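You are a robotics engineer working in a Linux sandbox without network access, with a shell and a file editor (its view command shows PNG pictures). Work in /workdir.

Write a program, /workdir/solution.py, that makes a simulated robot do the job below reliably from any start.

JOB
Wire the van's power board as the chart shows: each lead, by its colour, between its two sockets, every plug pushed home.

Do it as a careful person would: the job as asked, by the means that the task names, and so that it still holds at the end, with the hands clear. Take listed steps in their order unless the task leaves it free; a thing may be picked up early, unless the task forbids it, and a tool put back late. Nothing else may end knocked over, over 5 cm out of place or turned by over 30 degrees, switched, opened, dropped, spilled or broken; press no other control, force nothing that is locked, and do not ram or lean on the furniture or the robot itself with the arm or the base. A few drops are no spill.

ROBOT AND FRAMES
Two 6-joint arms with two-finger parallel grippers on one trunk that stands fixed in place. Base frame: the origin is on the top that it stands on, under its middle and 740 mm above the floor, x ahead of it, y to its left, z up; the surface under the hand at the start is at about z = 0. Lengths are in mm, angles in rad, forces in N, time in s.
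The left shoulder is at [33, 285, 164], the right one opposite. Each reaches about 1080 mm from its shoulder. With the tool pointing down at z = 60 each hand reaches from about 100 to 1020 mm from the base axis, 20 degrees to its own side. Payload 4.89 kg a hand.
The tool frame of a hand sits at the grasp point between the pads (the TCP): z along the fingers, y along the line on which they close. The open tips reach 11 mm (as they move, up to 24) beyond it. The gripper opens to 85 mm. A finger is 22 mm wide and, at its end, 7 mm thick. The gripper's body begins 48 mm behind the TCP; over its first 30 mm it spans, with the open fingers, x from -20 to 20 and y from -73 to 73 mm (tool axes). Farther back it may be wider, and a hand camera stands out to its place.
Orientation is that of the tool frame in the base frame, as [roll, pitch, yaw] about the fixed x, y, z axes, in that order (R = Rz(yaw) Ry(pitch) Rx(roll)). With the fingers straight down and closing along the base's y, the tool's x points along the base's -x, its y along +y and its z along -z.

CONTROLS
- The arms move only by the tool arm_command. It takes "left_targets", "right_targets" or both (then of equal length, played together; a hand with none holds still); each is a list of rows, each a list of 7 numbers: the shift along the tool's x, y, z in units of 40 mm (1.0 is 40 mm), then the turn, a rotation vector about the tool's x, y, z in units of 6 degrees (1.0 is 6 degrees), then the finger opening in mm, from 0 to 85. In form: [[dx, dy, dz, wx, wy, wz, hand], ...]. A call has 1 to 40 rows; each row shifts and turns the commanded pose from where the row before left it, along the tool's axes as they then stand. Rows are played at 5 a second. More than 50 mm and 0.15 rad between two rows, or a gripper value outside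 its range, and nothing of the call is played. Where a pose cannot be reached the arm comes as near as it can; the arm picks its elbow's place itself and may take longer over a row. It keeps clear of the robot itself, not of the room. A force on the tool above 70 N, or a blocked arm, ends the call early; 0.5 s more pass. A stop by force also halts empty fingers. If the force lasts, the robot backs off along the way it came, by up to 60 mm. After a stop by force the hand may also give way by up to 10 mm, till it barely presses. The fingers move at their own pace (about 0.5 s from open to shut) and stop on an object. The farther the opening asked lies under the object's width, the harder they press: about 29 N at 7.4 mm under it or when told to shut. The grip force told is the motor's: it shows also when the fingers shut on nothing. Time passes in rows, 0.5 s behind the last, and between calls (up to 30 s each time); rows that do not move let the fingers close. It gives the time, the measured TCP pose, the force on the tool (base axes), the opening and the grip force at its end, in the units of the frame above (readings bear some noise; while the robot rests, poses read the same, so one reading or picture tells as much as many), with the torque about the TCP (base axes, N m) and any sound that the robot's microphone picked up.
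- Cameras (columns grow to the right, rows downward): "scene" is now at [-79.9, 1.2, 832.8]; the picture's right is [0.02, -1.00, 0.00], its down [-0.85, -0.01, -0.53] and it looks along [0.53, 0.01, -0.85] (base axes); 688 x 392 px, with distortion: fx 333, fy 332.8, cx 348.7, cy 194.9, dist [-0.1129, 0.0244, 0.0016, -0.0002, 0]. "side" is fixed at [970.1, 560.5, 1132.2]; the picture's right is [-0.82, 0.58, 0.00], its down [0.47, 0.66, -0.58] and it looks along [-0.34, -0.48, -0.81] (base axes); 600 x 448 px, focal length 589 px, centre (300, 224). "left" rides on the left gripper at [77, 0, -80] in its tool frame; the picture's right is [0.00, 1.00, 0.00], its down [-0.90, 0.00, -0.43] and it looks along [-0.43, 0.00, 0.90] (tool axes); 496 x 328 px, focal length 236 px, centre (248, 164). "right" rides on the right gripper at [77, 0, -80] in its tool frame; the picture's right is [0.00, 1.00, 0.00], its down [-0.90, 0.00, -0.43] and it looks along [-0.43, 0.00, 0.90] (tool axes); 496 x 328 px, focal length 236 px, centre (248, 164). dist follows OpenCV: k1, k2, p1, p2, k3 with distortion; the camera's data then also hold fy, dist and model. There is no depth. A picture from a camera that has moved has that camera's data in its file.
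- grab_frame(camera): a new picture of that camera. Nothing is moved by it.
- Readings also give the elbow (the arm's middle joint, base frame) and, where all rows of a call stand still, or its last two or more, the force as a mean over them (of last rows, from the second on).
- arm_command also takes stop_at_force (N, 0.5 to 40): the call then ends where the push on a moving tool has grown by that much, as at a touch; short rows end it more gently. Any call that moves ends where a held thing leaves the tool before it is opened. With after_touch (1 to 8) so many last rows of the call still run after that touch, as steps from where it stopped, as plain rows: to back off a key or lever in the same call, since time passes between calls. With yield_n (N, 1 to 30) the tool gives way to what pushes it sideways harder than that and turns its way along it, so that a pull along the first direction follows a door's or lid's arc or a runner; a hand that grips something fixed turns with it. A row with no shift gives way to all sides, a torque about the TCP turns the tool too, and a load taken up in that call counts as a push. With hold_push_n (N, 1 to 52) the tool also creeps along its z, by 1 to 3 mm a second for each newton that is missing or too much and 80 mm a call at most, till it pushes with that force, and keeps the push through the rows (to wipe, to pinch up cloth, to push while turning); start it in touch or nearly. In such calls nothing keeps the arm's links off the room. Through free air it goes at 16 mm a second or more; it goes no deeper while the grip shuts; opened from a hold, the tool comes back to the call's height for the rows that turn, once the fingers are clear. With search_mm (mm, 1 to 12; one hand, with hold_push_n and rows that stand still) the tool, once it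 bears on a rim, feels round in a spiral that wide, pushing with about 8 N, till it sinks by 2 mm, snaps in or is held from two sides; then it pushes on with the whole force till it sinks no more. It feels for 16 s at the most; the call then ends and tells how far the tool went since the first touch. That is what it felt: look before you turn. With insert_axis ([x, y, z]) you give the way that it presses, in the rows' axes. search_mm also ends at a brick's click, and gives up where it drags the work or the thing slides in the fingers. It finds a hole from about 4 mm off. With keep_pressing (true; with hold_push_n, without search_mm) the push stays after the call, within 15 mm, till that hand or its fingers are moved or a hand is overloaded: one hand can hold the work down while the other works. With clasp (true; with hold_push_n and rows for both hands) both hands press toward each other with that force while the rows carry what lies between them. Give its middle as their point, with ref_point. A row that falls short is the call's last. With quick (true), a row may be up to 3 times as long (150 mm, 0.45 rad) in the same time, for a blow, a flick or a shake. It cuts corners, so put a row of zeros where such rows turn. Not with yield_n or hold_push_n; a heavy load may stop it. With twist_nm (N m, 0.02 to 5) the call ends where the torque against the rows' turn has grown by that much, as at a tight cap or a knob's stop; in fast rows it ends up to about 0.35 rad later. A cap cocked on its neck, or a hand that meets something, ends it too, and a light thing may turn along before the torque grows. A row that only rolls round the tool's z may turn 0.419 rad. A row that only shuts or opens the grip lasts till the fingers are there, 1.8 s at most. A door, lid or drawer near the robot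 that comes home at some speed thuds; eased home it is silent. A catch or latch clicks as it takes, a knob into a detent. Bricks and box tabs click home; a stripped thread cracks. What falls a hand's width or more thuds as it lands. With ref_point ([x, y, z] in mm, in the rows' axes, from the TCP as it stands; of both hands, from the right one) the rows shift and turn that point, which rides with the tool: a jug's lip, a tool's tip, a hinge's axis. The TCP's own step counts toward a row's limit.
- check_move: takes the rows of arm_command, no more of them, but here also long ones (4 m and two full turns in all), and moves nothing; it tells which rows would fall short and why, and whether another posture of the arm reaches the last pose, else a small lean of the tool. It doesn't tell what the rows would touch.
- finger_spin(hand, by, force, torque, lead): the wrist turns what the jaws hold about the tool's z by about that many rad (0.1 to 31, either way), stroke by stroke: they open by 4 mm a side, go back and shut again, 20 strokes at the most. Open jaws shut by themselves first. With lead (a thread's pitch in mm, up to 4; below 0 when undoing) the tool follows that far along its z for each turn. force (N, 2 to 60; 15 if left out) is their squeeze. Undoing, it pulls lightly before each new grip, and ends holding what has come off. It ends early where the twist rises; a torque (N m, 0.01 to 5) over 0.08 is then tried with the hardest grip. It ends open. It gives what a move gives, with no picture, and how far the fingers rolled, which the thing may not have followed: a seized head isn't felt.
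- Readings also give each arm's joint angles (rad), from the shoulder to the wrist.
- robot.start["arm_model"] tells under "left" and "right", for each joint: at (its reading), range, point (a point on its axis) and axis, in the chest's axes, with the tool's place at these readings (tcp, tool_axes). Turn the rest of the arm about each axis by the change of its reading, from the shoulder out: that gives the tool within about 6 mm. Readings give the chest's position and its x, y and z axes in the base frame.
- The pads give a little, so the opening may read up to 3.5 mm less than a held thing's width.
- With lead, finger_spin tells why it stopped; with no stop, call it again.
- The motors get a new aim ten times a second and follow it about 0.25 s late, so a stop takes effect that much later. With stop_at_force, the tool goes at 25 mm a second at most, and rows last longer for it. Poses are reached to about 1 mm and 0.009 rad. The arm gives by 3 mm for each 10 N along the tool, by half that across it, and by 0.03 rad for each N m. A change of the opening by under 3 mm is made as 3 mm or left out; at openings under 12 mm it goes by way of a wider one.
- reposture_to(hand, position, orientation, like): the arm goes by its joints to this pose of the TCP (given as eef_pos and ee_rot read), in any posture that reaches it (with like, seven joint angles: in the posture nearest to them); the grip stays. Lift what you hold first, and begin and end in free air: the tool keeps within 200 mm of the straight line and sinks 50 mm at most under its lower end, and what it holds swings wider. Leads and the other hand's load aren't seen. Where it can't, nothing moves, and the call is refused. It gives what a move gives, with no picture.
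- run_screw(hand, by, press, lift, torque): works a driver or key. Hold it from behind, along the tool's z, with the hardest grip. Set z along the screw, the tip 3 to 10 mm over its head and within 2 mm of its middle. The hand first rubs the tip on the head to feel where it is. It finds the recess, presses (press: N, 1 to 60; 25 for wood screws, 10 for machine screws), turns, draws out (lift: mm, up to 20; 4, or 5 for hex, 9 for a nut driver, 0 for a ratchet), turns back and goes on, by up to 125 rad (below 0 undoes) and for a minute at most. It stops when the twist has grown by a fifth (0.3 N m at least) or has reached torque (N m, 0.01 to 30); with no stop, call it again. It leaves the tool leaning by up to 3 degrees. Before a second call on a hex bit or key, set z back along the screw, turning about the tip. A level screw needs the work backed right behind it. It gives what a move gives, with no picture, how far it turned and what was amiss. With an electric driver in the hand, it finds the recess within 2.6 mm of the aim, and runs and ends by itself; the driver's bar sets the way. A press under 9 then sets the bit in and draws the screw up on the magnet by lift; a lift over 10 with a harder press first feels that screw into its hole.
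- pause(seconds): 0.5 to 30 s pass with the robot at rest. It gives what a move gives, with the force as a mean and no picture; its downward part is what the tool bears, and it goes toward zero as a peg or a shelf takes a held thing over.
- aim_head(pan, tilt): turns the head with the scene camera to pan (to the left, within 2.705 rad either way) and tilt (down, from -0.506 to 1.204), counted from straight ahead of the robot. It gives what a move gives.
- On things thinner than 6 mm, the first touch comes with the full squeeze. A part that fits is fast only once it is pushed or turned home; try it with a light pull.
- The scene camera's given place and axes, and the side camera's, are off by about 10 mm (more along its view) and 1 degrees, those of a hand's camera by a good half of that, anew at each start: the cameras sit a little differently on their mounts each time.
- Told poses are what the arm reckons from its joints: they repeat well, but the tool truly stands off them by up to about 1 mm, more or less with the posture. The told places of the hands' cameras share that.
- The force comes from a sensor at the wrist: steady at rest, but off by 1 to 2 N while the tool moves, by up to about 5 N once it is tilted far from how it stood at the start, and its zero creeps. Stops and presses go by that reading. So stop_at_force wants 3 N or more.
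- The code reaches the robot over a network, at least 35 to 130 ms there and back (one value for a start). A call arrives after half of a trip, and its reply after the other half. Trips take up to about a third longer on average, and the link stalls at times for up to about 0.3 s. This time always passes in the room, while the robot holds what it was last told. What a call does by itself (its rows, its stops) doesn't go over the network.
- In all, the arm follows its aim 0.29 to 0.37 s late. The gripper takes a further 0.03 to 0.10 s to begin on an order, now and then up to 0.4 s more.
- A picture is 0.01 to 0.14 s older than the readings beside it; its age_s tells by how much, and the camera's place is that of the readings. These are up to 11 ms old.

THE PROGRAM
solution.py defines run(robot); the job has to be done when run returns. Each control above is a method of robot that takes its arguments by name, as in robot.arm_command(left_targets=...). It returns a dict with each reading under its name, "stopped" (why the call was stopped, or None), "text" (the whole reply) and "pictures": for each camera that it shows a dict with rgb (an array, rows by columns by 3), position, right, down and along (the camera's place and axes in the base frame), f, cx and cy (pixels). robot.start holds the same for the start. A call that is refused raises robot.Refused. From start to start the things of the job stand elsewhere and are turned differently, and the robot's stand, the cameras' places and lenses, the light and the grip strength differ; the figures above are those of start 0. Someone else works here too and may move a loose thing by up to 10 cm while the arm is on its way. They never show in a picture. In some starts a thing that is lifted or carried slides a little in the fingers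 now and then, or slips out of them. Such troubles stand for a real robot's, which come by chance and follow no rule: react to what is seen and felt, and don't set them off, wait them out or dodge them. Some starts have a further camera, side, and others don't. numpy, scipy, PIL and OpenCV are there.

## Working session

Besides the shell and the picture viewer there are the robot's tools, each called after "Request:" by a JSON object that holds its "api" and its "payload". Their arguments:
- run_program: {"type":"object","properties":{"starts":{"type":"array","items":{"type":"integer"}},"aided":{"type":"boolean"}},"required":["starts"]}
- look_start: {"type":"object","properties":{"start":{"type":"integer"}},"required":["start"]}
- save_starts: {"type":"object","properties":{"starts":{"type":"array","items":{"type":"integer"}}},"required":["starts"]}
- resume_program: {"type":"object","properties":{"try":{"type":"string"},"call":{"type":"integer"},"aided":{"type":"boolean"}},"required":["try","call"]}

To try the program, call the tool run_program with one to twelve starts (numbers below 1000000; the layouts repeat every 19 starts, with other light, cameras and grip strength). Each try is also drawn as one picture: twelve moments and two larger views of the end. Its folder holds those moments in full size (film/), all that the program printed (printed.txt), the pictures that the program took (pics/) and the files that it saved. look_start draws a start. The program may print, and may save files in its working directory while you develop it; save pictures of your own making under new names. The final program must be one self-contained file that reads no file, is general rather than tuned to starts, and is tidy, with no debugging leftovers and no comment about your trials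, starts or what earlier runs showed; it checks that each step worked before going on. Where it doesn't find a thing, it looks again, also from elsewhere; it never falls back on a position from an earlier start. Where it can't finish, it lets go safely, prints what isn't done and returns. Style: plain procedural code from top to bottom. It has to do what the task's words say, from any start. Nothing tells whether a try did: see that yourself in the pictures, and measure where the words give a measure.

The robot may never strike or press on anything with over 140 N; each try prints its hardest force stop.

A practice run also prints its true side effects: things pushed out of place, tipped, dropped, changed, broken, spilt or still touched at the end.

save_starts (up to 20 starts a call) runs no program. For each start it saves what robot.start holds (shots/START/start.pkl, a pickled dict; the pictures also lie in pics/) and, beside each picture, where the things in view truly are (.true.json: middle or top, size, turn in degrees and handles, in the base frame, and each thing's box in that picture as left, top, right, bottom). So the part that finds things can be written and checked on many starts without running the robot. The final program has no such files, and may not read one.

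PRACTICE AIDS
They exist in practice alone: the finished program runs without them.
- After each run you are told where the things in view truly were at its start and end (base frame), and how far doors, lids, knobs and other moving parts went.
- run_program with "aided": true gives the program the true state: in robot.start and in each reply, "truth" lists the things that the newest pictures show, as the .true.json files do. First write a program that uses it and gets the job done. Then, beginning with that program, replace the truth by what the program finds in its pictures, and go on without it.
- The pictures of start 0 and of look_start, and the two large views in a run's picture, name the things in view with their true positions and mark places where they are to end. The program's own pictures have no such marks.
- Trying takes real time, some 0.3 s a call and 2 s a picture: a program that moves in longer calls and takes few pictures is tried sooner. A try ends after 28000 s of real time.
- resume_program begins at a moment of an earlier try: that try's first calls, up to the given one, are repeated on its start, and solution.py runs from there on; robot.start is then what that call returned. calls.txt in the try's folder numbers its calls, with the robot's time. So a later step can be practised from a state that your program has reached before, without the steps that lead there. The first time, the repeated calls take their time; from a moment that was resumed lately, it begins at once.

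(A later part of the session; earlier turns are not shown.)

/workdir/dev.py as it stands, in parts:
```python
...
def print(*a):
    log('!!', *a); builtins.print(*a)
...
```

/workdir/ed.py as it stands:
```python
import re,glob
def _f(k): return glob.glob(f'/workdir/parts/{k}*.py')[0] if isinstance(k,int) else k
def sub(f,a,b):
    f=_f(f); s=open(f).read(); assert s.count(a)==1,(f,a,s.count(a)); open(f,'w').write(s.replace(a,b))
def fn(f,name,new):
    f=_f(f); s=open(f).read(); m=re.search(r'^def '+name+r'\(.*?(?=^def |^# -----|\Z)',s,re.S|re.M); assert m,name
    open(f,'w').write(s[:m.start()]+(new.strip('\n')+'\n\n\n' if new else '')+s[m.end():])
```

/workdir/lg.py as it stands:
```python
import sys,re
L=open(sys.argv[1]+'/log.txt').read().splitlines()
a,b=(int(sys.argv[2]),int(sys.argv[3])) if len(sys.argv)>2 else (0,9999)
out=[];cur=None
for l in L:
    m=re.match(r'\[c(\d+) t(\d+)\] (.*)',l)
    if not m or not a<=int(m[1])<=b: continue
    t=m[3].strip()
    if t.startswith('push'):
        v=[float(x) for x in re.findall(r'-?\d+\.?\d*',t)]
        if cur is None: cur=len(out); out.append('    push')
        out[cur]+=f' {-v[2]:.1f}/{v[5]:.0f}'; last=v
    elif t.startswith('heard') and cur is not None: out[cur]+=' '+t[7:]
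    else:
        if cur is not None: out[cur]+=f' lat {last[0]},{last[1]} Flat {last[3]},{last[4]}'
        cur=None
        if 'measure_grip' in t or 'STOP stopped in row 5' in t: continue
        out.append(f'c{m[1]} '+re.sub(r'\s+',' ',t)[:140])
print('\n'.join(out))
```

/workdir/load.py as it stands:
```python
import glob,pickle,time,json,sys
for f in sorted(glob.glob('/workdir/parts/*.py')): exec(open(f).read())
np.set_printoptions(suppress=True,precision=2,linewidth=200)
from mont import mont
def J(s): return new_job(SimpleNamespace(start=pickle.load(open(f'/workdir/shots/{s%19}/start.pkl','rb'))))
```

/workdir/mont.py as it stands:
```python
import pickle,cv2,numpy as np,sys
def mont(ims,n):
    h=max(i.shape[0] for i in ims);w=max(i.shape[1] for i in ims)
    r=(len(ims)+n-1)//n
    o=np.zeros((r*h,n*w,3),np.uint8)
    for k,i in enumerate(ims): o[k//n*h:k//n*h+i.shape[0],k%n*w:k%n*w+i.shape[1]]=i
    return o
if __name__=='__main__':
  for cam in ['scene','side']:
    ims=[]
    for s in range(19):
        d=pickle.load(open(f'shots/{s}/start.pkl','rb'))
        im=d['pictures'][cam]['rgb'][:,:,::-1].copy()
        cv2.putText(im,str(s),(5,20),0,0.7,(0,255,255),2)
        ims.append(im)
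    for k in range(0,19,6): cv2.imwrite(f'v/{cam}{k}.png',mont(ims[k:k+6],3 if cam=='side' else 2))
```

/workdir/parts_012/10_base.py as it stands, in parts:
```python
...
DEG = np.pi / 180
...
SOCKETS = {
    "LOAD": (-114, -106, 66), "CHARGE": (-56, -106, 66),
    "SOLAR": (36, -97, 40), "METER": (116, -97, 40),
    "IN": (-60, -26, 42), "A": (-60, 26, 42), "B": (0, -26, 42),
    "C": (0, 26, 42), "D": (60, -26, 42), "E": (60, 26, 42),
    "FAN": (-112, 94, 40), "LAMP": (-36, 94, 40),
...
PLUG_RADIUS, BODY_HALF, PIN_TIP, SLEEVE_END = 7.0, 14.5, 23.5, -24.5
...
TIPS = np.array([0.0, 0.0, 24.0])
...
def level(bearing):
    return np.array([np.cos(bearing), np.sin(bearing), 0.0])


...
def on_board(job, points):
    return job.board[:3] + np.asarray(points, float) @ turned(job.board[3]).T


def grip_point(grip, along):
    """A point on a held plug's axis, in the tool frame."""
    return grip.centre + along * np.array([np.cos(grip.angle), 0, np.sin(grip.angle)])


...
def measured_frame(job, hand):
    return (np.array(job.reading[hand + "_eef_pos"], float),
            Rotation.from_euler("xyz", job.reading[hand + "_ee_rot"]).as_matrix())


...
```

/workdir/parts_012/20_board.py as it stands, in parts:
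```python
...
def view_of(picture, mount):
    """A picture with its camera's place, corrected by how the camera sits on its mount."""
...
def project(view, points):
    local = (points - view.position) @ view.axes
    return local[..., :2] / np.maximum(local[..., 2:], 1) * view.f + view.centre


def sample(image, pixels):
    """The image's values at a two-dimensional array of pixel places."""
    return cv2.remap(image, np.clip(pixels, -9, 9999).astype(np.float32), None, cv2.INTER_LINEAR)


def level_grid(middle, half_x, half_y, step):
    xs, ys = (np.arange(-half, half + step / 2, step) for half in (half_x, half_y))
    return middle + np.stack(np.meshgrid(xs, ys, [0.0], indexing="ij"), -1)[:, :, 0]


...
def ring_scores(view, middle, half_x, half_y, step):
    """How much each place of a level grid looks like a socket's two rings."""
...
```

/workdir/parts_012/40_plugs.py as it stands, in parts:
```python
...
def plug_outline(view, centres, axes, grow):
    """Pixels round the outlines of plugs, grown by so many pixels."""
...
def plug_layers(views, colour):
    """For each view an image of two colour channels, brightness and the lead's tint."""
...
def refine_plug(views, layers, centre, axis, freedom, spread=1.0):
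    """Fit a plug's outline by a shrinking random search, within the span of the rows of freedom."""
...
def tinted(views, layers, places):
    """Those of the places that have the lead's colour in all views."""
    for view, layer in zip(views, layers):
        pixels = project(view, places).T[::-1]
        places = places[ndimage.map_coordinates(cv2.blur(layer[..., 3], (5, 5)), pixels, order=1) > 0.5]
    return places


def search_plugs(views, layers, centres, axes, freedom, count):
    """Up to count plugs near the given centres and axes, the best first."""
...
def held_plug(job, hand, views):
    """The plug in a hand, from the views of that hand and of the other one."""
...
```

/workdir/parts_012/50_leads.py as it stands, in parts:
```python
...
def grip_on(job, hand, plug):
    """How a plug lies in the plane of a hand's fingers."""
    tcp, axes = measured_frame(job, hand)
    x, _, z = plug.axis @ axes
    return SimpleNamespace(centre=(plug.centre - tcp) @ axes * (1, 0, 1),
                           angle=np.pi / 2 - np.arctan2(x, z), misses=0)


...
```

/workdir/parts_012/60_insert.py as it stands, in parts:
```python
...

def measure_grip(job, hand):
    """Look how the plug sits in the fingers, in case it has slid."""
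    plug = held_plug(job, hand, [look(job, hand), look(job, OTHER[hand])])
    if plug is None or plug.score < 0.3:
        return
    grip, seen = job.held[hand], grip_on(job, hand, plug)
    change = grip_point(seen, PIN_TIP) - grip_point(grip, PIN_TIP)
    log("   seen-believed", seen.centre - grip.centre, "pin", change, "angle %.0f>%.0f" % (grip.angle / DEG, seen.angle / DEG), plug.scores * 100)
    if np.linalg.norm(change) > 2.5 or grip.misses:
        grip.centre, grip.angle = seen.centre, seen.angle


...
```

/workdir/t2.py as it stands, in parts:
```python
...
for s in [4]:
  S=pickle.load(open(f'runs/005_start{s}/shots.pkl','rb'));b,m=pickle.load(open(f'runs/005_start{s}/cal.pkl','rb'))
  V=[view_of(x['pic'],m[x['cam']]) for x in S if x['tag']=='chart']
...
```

```bash
cd /workdir && cat > hp.py <<'E'
exec(open('load.py').read())
import os
def cases(pat):
    out=[]
    for d in sorted(glob.glob(pat)):
        S=pickle.load(open(d+'/shots.pkl','rb'));i=0
        while i<len(S)-1:
            s=S[i]
            if s['tag'].endswith('measure_grip'):
                job=SimpleNamespace(**s['job']);job.reading=s['last'];h=s['cam']
                tcp,ax=measured_frame(job,h)
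                tr=[t for q in S[i:i+2] for t in q['truth'] or [] if t['name']==job.colour+' plug' and np.linalg.norm(t['centre']-tcp)<50]
                out.append(SimpleNamespace(name=f'{d[5:].replace("_start","_")}:{i}',job=job,h=h,views=[view_of(q['pic'],job.mount[q['cam']]) for q in S[i:i+2]],tcp=tcp,ax=ax,truth=tr[0] if tr else None));i+=1
            i+=1
    return out
def tile(c,plugs,size=240):
    ims=[]
    for v,n in zip(c.views,(110,80)):
        m=project(v,c.tcp+c.ax@TIPS);k=size/n
        im=cv2.resize(cv2.getRectSubPix(v.rgb[:,:,::-1].copy(),(n,n),(float(m[0]),float(m[1]))),(size,size),interpolation=cv2.INTER_CUBIC)
        im=(255*(im/255.)**.6).astype(np.uint8)
        for (ce,a),col in zip(plugs,((0,255,255),(255,0,255))):
            for p in np.vstack([plug_outline(v,ce[None],a[None],0)[0],project(v,ce+PIN_TIP*a)]):
                cv2.circle(im,tuple(int(round(x)) for x in (p-m)*k+size/2-.5),1,col,-1)
        ims.append(im)
    im=np.hstack(ims);cv2.putText(im,c.name,(3,12),0,.45,(0,255,0),1);return im
def believed(c):
    g=c.job.held[c.h];return c.tcp+c.ax@g.centre,c.ax@(grip_point(g,1)-g.centre)
E
cat > t1.py <<'E'
exec(open('hp.py').read())
C={c.name:c for c in cases('runs/012*')}
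ims=[]
for n in ['012_16:31','012_16:29','012_7:37']+[k for k in C if k.startswith('012_0')][6::3]:
    c=C[n];p=held_plug(c.job,c.h,c.views);ims.append(tile(c,[believed(c),(p.centre,p.axis)],300))
cv2.imwrite('v/a.png',mont(ims,3))
E
python t1.py
```

```text
(no output)
```

View /workdir/v/a.png

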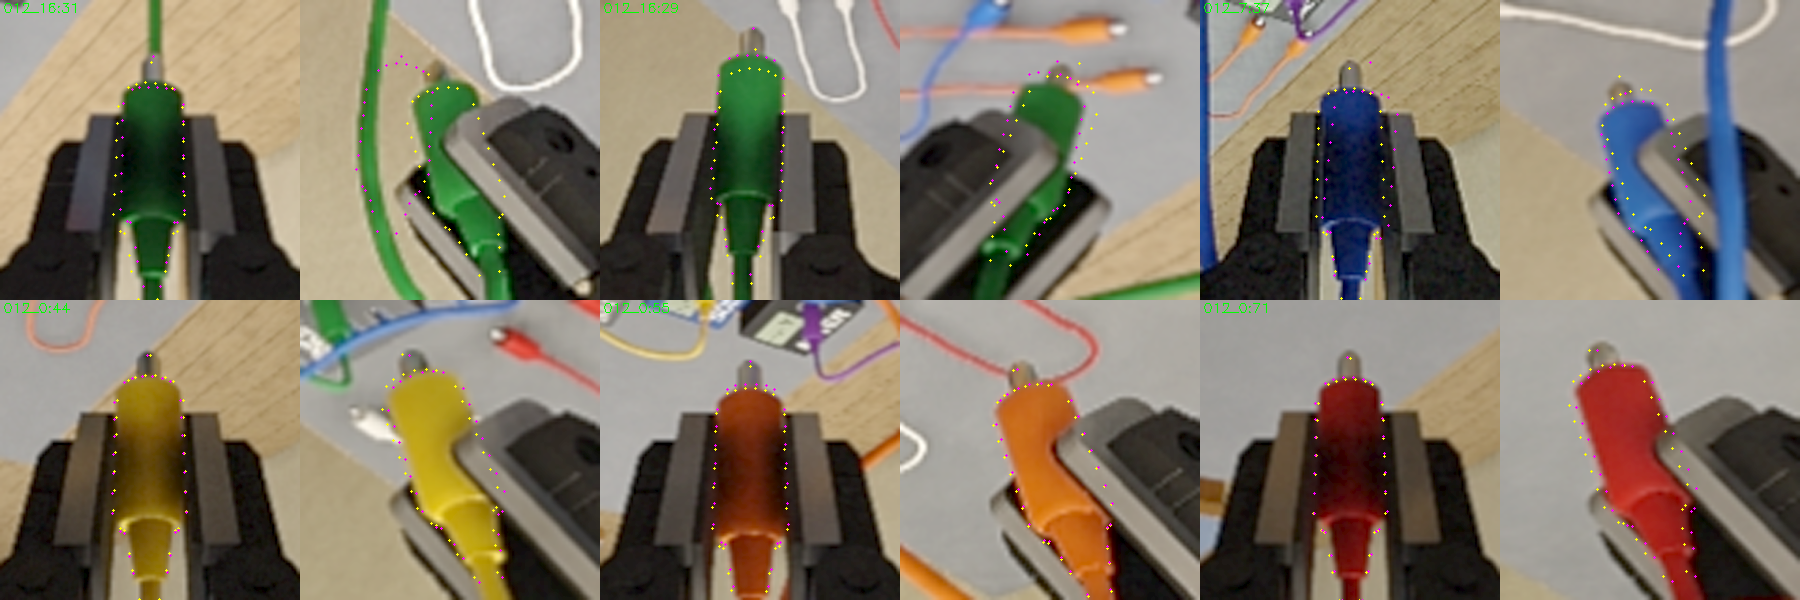

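```bash
cd /workdir && cat > t1.py <<'E'
exec(open('hp.py').read())
C=cases('runs/01[12]*')
def hp(job,hand,views,planar):
    (tcp, axes), grip = measured_frame(job, hand), job.held[hand]
    layers = plug_layers(views, job.colour)
    side = np.sign((views[1].position - tcp) @ axes[:, 1])
    finger = np.array(list(itertools.product((-13, 13), (6 * side, 16 * side), (-50, 26))))
    hidden = np.zeros(layers[1].shape[:2], np.uint8)
    cv2.fillConvexPoly(hidden, cv2.convexHull(np.int32(project(views[1], tcp + finger @ axes.T))), 1)
    layers[1][hidden > 0, 3] = 1
    axis=axes@(grip_point(grip,1)-grip.centre)
    fronts = tinted(views,layers,tcp + (grip_point(grip,9) + level_grid(0, 18, 18, 1.5).reshape(-1, 3)[:, (0, 2, 1)]) @ axes.T)
    layers[1][hidden > 0, 3] = 0
    leans = [axes @ level(grip.angle + lean)[[0, 2, 1]] for lean in np.arange(-36, 37, 6) * DEG]
    plugs = search_plugs(views, layers, fronts-9*axis, leans, axes.T[[0,2]] if planar else np.eye(3), 2)
    return plugs[0] if plugs else None
for planar in (0,1):
    E=[];o=[]
    for c in C:
        p=hp(c.job,c.h,c.views,planar);g=c.job.held[c.h]
        if p is None: o.append(c.name+' none');continue
        s=grip_on(c.job,c.h,p);ch=grip_point(s,PIN_TIP)-grip_point(g,PIN_TIP)
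        tc=(c.truth['centre']-c.tcp)@c.ax if c.truth else None
        if c.truth: E.append(np.r_[(s.centre-tc)[[0,2]],abs(s.angle-g.angle)/DEG-c.truth.get('tilt',0)])
        if np.linalg.norm(ch)>3 or abs(s.angle-g.angle)>7*DEG: o.append(f"{c.name} {c.job.colour[:2]} c{(s.centre-g.centre)[[0,2]].round(1)} a{(s.angle-g.angle)/DEG:.0f} s{p.score:.2f}"+(f" T{(tc-g.centre)[[0,2]].round(1)} {c.truth.get('tilt')}" if c.truth else ''))
    E=np.array(E);print(planar,len(E),E.mean(0),E.std(0),np.abs(E).max(0));print(' | '.join(o))
E
python t1.py
```

```text
0 44 [-0.99 -0.19  2.32] [3.4  2.58 4.77] [15.24 11.7  19.93]
011_13:45 bl c[0.2 0.1] a-8 s0.44 | 011_13:57 none | 011_13:59 none | 011_13:61 none | 011_16:29 gr c[-1.4 -1.8] a6 s0.43 T[-0.9 -0.6] 12 | 011_16:31 gr c[-5.1  4.1] a5 s0.41 T[-4.3  4. ] 2 | 011_16:41 bl c[0.2 4.4] a2 s0.57 | 011_16:46 bl c[-1.6  2.5] a36 s0.49 | 011_16:51 bl c[-1.5  2.6] a33 s0.53 | 011_16:56 bl c[-0.9  1.3] a36 s0.49 | 011_8:42 bl c[-16.3  21. ] a-32 s0.45 | 011_8:47 bl c[-1.5  6.4] a31 s0.48 | 011_8:52 bl c[-0.2  1.7] a32 s0.49 | 012_0:55 or c[-15.4  -7.4] a19 s0.21 T[-0.6  0.4] 1 | 012_16:19 pu c[-0.  -0.8] a-8 s0.48 | 012_16:29 gr c[2.9 0.5] a-10 s0.43 T[ 3.8 -1.8] 3 | 012_16:31 gr c[-7.2 11.3] a-17 s0.39 T[ 1.3 -0.4] 1 | 012_2:29 gr c[-0.5 -2.4] a-4 s0.43 T[-0.6 -2. ] 5 | 012_5:19 pu c[ 0.5 -0.5] a-9 s0.52 | 012_5:71 or c[-1.9  4.3] a-7 s0.42 T[-0.3  4. ] 2 | 012_5:73 or c[-15.1  -7.8] a21 s0.18 T[0.1 0.6] 1 | 012_5:91 re c[ 0.1 -0.3] a-7 s0.49 T[ 1.2 -0.1] 3 | 012_7:19 pu c[2.9 1.6] a-3 s0.48 | 012_7:28 gr c[ 0.5 -0.2] a-8 s0.38 T[-0.  -0.1] 1 | 012_7:37 bl c[-0.5 -0.2] a-11 s0.42 | 012_8:17 pu c[ 0.8 -0.5] a-11 s0.51 | 012_8:19 pu c[1.5 0.6] a-5 s0.50
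1 44 [-0.99 -0.09  1.71] [3.13 2.7  4.54] [13.86 12.12 20.36]
011_13:57 none | 011_13:59 none | 011_13:61 none | 011_16:29 gr c[-2.6  2.1] a6 s0.44 T[-0.9 -0.6] 12 | 011_16:31 gr c[-3.4  4.5] a3 s0.41 T[-4.3  4. ] 2 | 011_16:41 bl c[0.  4.7] a4 s0.56 | 011_16:46 bl c[-2.6  2.4] a40 s0.47 | 011_16:51 bl c[-3.1  2.4] a43 s0.47 | 011_16:56 bl c[0.3 1.2] a31 s0.48 | 011_8:30 gr c[-2.9  3.1] a-1 s0.40 T[-2.   2.2] 2 | 011_8:42 bl c[-15.9  20.3] a-33 s0.44 | 011_8:47 bl c[-1.6  6.9] a33 s0.43 | 011_8:52 bl c[-0.1  1.8] a33 s0.46 | 012_0:28 gr c[ 1.9 -0.6] a-3 s0.41 T[0.3 0.3] 1 | 012_0:55 or c[-14.5  -9.3] a15 s0.19 T[-0.6  0.4] 1 | 012_16:19 pu c[-1.2  1.1] a-8 s0.46 | 012_16:29 gr c[2.7 0.6] a-10 s0.40 T[ 3.8 -1.8] 3 | 012_16:31 gr c[-7.2 11.7] a-17 s0.38 T[ 1.3 -0.4] 1 | 012_2:29 gr c[-0.7 -2.4] a-4 s0.42 T[-0.6 -2. ] 5 | 012_5:71 or c[-2.   3.4] a-1 s0.36 T[-0.3  4. ] 2 | 012_5:73 or c[-13.3  -5.7] a21 s0.16 T[0.1 0.6] 1 | 012_7:19 pu c[2.9 2.3] a-7 s0.46 | 012_7:37 bl c[-1.3  1.9] a-9 s0.45 | 012_8:17 pu c[ 0.4 -0.7] a-9 s0.49
```

```bash
cd /workdir && cat > t1.py <<'E'
exec(open('hp.py').read())
C=cases('runs/01[12]*')
def hp(job,hand,views):
    (tcp, axes), grip = measured_frame(job, hand), job.held[hand]
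    layers = plug_layers(views, job.colour)
    side = np.sign((views[1].position - tcp) @ axes[:, 1])
    finger = np.array(list(itertools.product((-13, 13), (6 * side, 16 * side), (-50, 26))))
    hidden = np.zeros(layers[1].shape[:2], np.uint8)
    cv2.fillConvexPoly(hidden, cv2.convexHull(np.int32(project(views[1], tcp + finger @ axes.T))), 1)
    axis=axes@(grip_point(grip,1)-grip.centre)
    centres = tcp + (grip.centre + level_grid(0, 15, 15, 1.5).reshape(-1, 3)[:, (0, 2, 1)]) @ axes.T
    layers[1][hidden > 0, 3] = 0
    leans = [axes @ level(grip.angle + lean)[[0, 2, 1]] for lean in np.arange(-36, 37, 6) * DEG]
    plugs = search_plugs(views, layers, centres, leans, np.eye(3), 2)
    return plugs[0],refine_plug(views,layers,tcp+axes@grip.centre,axis,np.eye(3),0.6)
o=[];loc=[]
for c in C:
    p,l=hp(c.job,c.h,c.views);g=c.job.held[c.h]
    s,sl=grip_on(c.job,c.h,p),grip_on(c.job,c.h,l);ch=grip_point(s,PIN_TIP)-grip_point(sl,PIN_TIP)
    tc=(c.truth['centre']-c.tcp)@c.ax if c.truth else None
    if np.linalg.norm(ch)>2 or abs(s.angle-sl.angle)>7*DEG: o.append(f"{c.name} {c.job.colour[:2]} c{(s.centre-g.centre)[[0,2]].round(1)} a{(s.angle-g.angle)/DEG:.0f} s{p.scores} L{(sl.centre-g.centre)[[0,2]].round(1)} a{(sl.angle-g.angle)/DEG:.0f} s{l.scores}"+(f" T{(tc-g.centre)[[0,2]].round(1)} {c.truth.get('tilt')}" if c.truth else ''))
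    else: loc.append(l.scores)
print('\n'.join(o));print(len(loc),np.percentile(loc,[0,10,50],axis=0))
E
python t1.py
```

```text
011_13:45 bl c[0.2 0.1] a-8 s[0.38 0.49] L[-1.3  0.1] a-4 s[0.39 0.46]
011_13:57 ye c[ -2.  -16.6] a7 s[0.06 0.38] L[ 0.6 -4.1] a-2 s[0.01 0.19] T[ -2.8 -17.4] 13
011_13:59 ye c[ -1.1 -17.2] a6 s[0.05 0.38] L[ 2.7 -5.2] a5 s[0.01 0.2 ] T[ -2.5 -17.6] 16
011_13:61 ye c[ -1.  -17.6] a4 s[0.07 0.39] L[ 1.6 -5.3] a2 s[0.01 0.2 ] T[ -2.3 -17.1] 16
011_16:31 gr c[-5.1  4.1] a5 s[0.24 0.58] L[-2.4  4.8] a4 s[0.21 0.59] T[-4.3  4. ] 2
011_16:46 bl c[-1.6  2.5] a36 s[0.56 0.41] L[-2.6  1.7] a15 s[0.46 0.46]
011_16:51 bl c[-1.5  2.6] a33 s[0.67 0.4 ] L[-3.   1.8] a19 s[0.52 0.45]
011_16:56 bl c[-0.9  1.3] a36 s[0.58 0.39] L[-2.2  0.6] a18 s[0.47 0.46]
011_8:42 bl c[ 2.8 -6.5] a21 s[0.65 0.22] L[-2.6 -0.2] a10 s[0.7  0.03]
011_8:47 bl c[-1.5  6.4] a31 s[0.51 0.45] L[-4.4  6. ] a8 s[0.33 0.46]
011_8:52 bl c[-0.2  1.7] a32 s[0.57 0.41] L[-2.2  0.7] a14 s[0.36 0.43]
012_16:31 gr c[-7.1 11.2] a-17 s[0.5  0.29] L[0.9 0.2] a0 s[0.3  0.43] T[ 1.3 -0.4] 1
74 [[0.11 0.29]
 [0.28 0.45]
 [0.42 0.54]]
```

```bash
cd /workdir && python - <<'E'
exec(open('/workdir/ed.py').read())
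fn(40,'held_plug','''
def held_plug(job, hand, views):
    """The plug in a hand, from the views of that hand and of the other one, or None."""
    (tcp, axes), grip = measured_frame(job, hand), job.held[hand]
    layers = plug_layers(views, job.colour)
    side = np.sign((views[1].position - tcp) @ axes[:, 1])
    finger = np.array(list(itertools.product((-13, 13), (6 * side, 16 * side), (-50, 26))))
    hidden = np.zeros(layers[1].shape[:2], np.float32)
    cv2.fillConvexPoly(hidden, cv2.convexHull(np.int32(project(views[1], tcp + finger @ axes.T))), 1)
    may_be_plug = np.maximum(hidden, layers[1][..., 3])
    layers[1][hidden > 0, 3] = 0
    centres = tcp + (grip.centre + level_grid(0, 15, 15, 1.5).reshape(-1, 3)[:, (0, 2, 1)]) @ axes.T
    leans = [axes @ level(grip.angle + lean)[[0, 2, 1]] for lean in np.arange(-36, 37, 6) * DEG]
    for plug in search_plugs(views, layers, centres, leans, np.eye(3), 3):
        spine = plug.centre + np.linspace(-BODY_HALF, BODY_HALF, 12)[None, :, None] * plug.axis
        if plug.score > 0.2 and sample(may_be_plug, project(views[1], spine)).mean() > 0.7:
            return plug
    return None
''')
E
cat > t1.py <<'E'
exec(open('hp.py').read())
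C=cases(sys.argv[1]);E=[];o=[]
for c in C:
    p=held_plug(c.job,c.h,c.views);g=c.job.held[c.h]
    if p is None: o.append(c.name+' none');continue
    s=grip_on(c.job,c.h,p);ch=grip_point(s,PIN_TIP)-grip_point(g,PIN_TIP)
    tc=(c.truth['centre']-c.tcp)@c.ax if c.truth else None
    if c.truth: E.append(np.r_[(s.centre-tc)[[0,2]],abs(s.angle-g.angle)/DEG-c.truth.get('tilt',0)])
    if np.linalg.norm(ch)>4 or abs(s.angle-g.angle)>9*DEG: o.append(f"{c.name} {c.job.colour[:2]} c{(s.centre-g.centre)[[0,2]].round(1)} a{(s.angle-g.angle)/DEG:.0f} s{p.score:.2f}"+(f" T{(tc-g.centre)[[0,2]].round(1)} {c.truth.get('tilt')}" if c.truth else ''))
E=np.array(E);print(len(E),E.mean(0),E.std(0),np.abs(E).max(0));print(' | '.join(o))
E
cp t1.py hptest.py; python t1.py 'runs/01[12]*'
```

```text
47 [ 0.04 -0.07  0.4 ] [0.9  0.8  3.45] [ 1.95  2.33 11.73]
011_13:57 ye c[ -2.  -16.6] a7 s0.22 T[ -2.8 -17.4] 13 | 011_13:59 ye c[ -1.1 -17.2] a6 s0.21 T[ -2.5 -17.6] 16 | 011_13:61 ye c[ -1.  -17.6] a4 s0.23 T[ -2.3 -17.1] 16 | 011_16:31 gr c[-5.1  4.1] a5 s0.41 T[-4.3  4. ] 2 | 011_16:41 bl c[0.2 4.4] a2 s0.57 | 011_16:46 bl c[-1.6  2.5] a36 s0.49 | 011_16:51 bl c[-1.5  2.6] a33 s0.53 | 011_16:56 bl c[-0.9  1.3] a36 s0.49 | 011_8:42 bl c[ 2.8 -6.5] a21 s0.43 | 011_8:47 bl c[-1.5  6.4] a31 s0.48 | 011_8:52 bl c[-0.2  1.7] a32 s0.49 | 012_16:29 gr c[2.9 0.5] a-10 s0.43 T[ 3.8 -1.8] 3 | 012_5:19 pu c[ 0.5 -0.5] a-9 s0.52 | 012_7:37 bl c[-0.5 -0.2] a-11 s0.42 | 012_8:17 pu c[ 0.8 -0.5] a-11 s0.51
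```

```bash
cd /workdir && python lg.py runs/012_start5 330 375 | cut -c1-150; cat > t1.py <<'E'
exec(open('load.py').read())
ims=[]
S=pickle.load(open('runs/012_start5/shots.pkl','rb'))
k=[i for i,s in enumerate(S) if s['tag'].startswith('orange')][:6]
for i in (k[0],k[1],k[5]): ims.append(S[i]['pic']['rgb'][:,:,::-1].copy())
for r in (0,2,5):
    s=pickle.load(open(f'runs/012_start{r}/shots.pkl','rb'))[-1];job=SimpleNamespace(**s['job']);v=view_of(s['pic'],job.mount[s['cam']])
    print([round(float(ring_scores(v,on_board(job,p),2,2,.25).max()),2) for p in SOCKETS.values()])
    ims.append(cv2.resize(v.rgb[10:240,74:422,::-1],(496,328),interpolation=cv2.INTER_CUBIC))
cv2.imwrite('v/a.png',mont(ims,3))
E
python t1.py
```

```text
c334 plugs [ 593.1 -199.2] s0.72 c0.31 [ 585.8 -179.8] s0.68 c0.26
c339 STOP stopped in row 3 (right hand): the force on the tool changed by as much as was a ['f', 'grasp']
c342 grasp right width 24.4 0.1 at [ 585.9 -180.1 6.5] [31.7 30. ]
c342 !! orange lead: the fingers met something
c342 pick_up orange shot 61
c344 plugs [ 595.5 -201.3] s0.77 c0.20 [ 585.6 -180. ] s0.74 c0.20
c349 STOP stopped in row 3 (right hand): the force on the tool changed by as much as was a ['f', 'grasp']
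c352 grasp right width 24.0 0.1 at [ 595.2 -201.6 1. ] [40.2 0. ]
c352 !! orange lead: the fingers met something
c352 pick_up orange shot 63
c354 plugs [ 595.5 -201.7] s0.77 c0.01 [ 583.2 -176. ] s0.76 c0.01
c360 grasp right width 14.1 41.6 at [ 583.5 -176.1 6.5] [32.5 30. ]
c360 take_free_plug orange shot 65
c368 hangs [ 1.3 7.5 12.7] [-0.1 -2.3] [76.3 75.6]
c370 hangs [-0. -0. -0.1] [-0.5 -2.2] [76.1 75.5 77.9]
c372 grasp left width 14.1 42.3 at [ 491. -192.1 223.6] [ 90. -33.]
c373 let_hang orange right shot 68
[0.19, 0.1, 0.17, 0.35, 0.21, 0.31, 0.44, 0.34, 0.28, 0.33, 0.33, 0.08, 0.12, 0.16]
[0.04, 0.04, 0.11, 0.2, 0.18, 0.21, 0.31, 0.32, 0.2, 0.3, 0.23, -0.01, 0.08, 0.02]
[0.24, 0.19, 0.3, 0.35, 0.3, 0.27, 0.42, 0.39, 0.27, 0.31, 0.16, 0.14, 0.21, 0.14]
```

View /workdir/v/a.png

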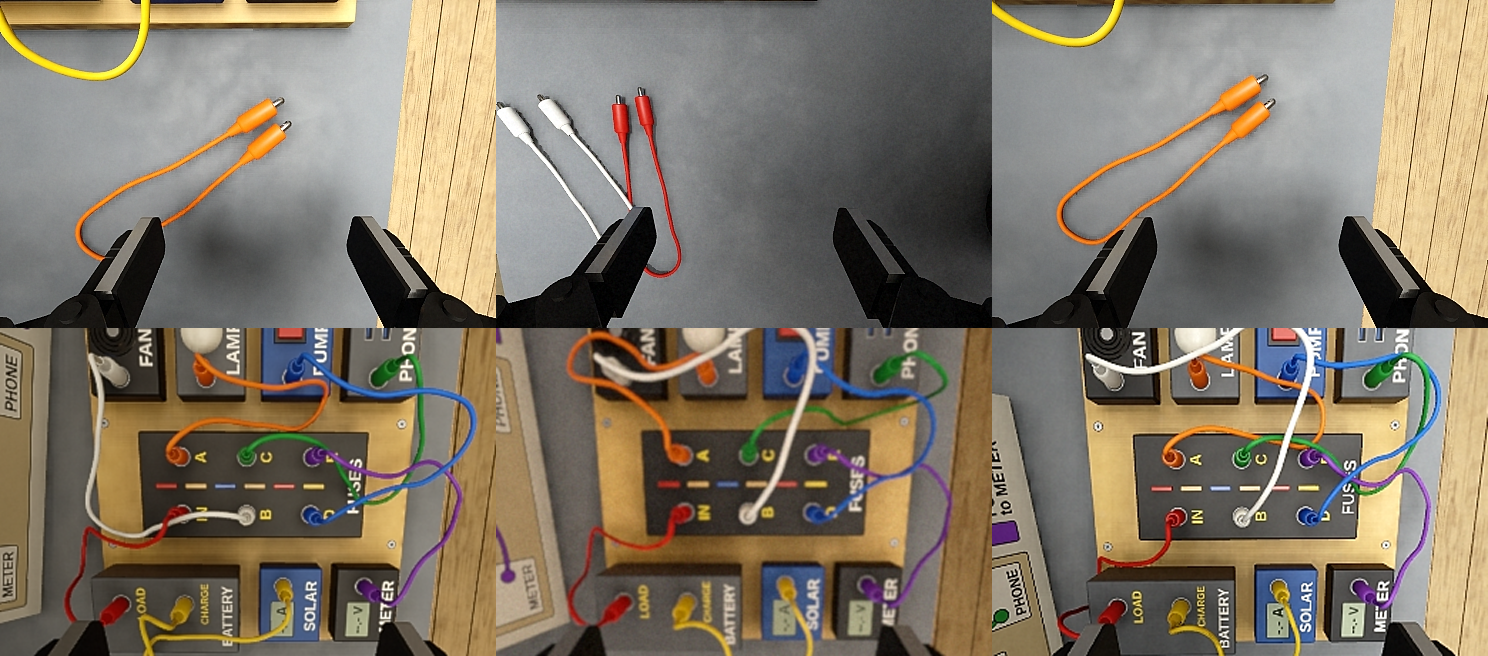

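```bash
cd /workdir && cat > t1.py <<'E'
exec(open('load.py').read())
D={c:[] for c in('red','orange','yellow','green','white')}
for d in sorted(glob.glob('runs/01[12]*')):
    for s in pickle.load(open(d+'/shots.pkl','rb'))[8:]:
        if not any(s['tag'].endswith(k) for k in('find_lead','survey_table','pick_up','take_free_plug')): continue
        job=SimpleNamespace(**s['job']);v=view_of(s['pic'],job.mount[s['cam']])
        hsv=cv2.cvtColor(cv2.GaussianBlur(v.rgb.astype(np.float32),(0,0),.6),cv2.COLOR_RGB2HSV)
        for t in s['truth']:
            c,k=t['name'].split()[:2]
            if k!='plug' or 20<t['centre'][2]<120 or t['centre'][2]>300: continue
            p=project(v,np.array(t['centre']));r=int(4*v.f/np.linalg.norm(t['centre']-v.position))
            if 10<p[0]<486 and 10<p[1]<195:
                x,y=np.rint(p).astype(int);q=hsv[y-r:y+r+1,x-r:x+r+1].reshape(-1,3).copy();q[:,0]=(q[:,0]+90)%360-90;D[c].append(q)
for c in D:
    a=np.vstack(D[c]);print(c,len(D[c]))
    for lo,hi in((0,100),(100,170),(170,220),(220,248),(248,256)):
        b=a[(a[:,2]>=lo)&(a[:,2]<hi)]
        if len(b)>30: print('  ',lo,len(b),np.percentile(b[:,0],[2,50,98]).round(),np.percentile(b[:,1],[2,50,98]))
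E
python t1.py
```

```text
red 318
   100 2077 [1. 3. 5.] [0.83 0.92 0.96]
   170 8456 [2. 4. 6.] [0.64 0.86 0.92]
   220 1599 [3. 5. 6.] [0.56 0.76 0.88]
   248 33 [4. 6. 7.] [0.55 0.63 0.83]
orange 166
   100 646 [14. 21. 25.] [0.62 0.97 0.99]
   170 2712 [23. 27. 31.] [0.76 0.91 0.97]
   220 2793 [26. 28. 32.] [0.6  0.85 0.95]
   248 2059 [27. 31. 36.] [0.52 0.77 0.94]
yellow 184
   100 795 [42. 46. 49.] [0.87 0.97 0.98]
   170 4858 [45. 48. 52.] [0.76 0.93 0.98]
   220 1600 [46. 49. 51.] [0.74 0.9  0.95]
   248 151 [48. 50. 54.] [0.74 0.88 0.93]
green 95
   0 2900 [119. 124. 129.] [0.71 0.81 0.85]
   100 4411 [116. 124. 129.] [0.49 0.63 0.81]
   170 64 [120. 122. 123.] [0.45 0.49 0.54]
white 235
   100 319 [30. 39. 59.] [0.03 0.15 0.21]
   170 2963 [26. 37. 77.] [0.05 0.13 0.18]
   220 2799 [32. 40. 61.] [0.02 0.08 0.15]
   248 1545 [34. 52. 73.] [0.   0.06 0.13]
```

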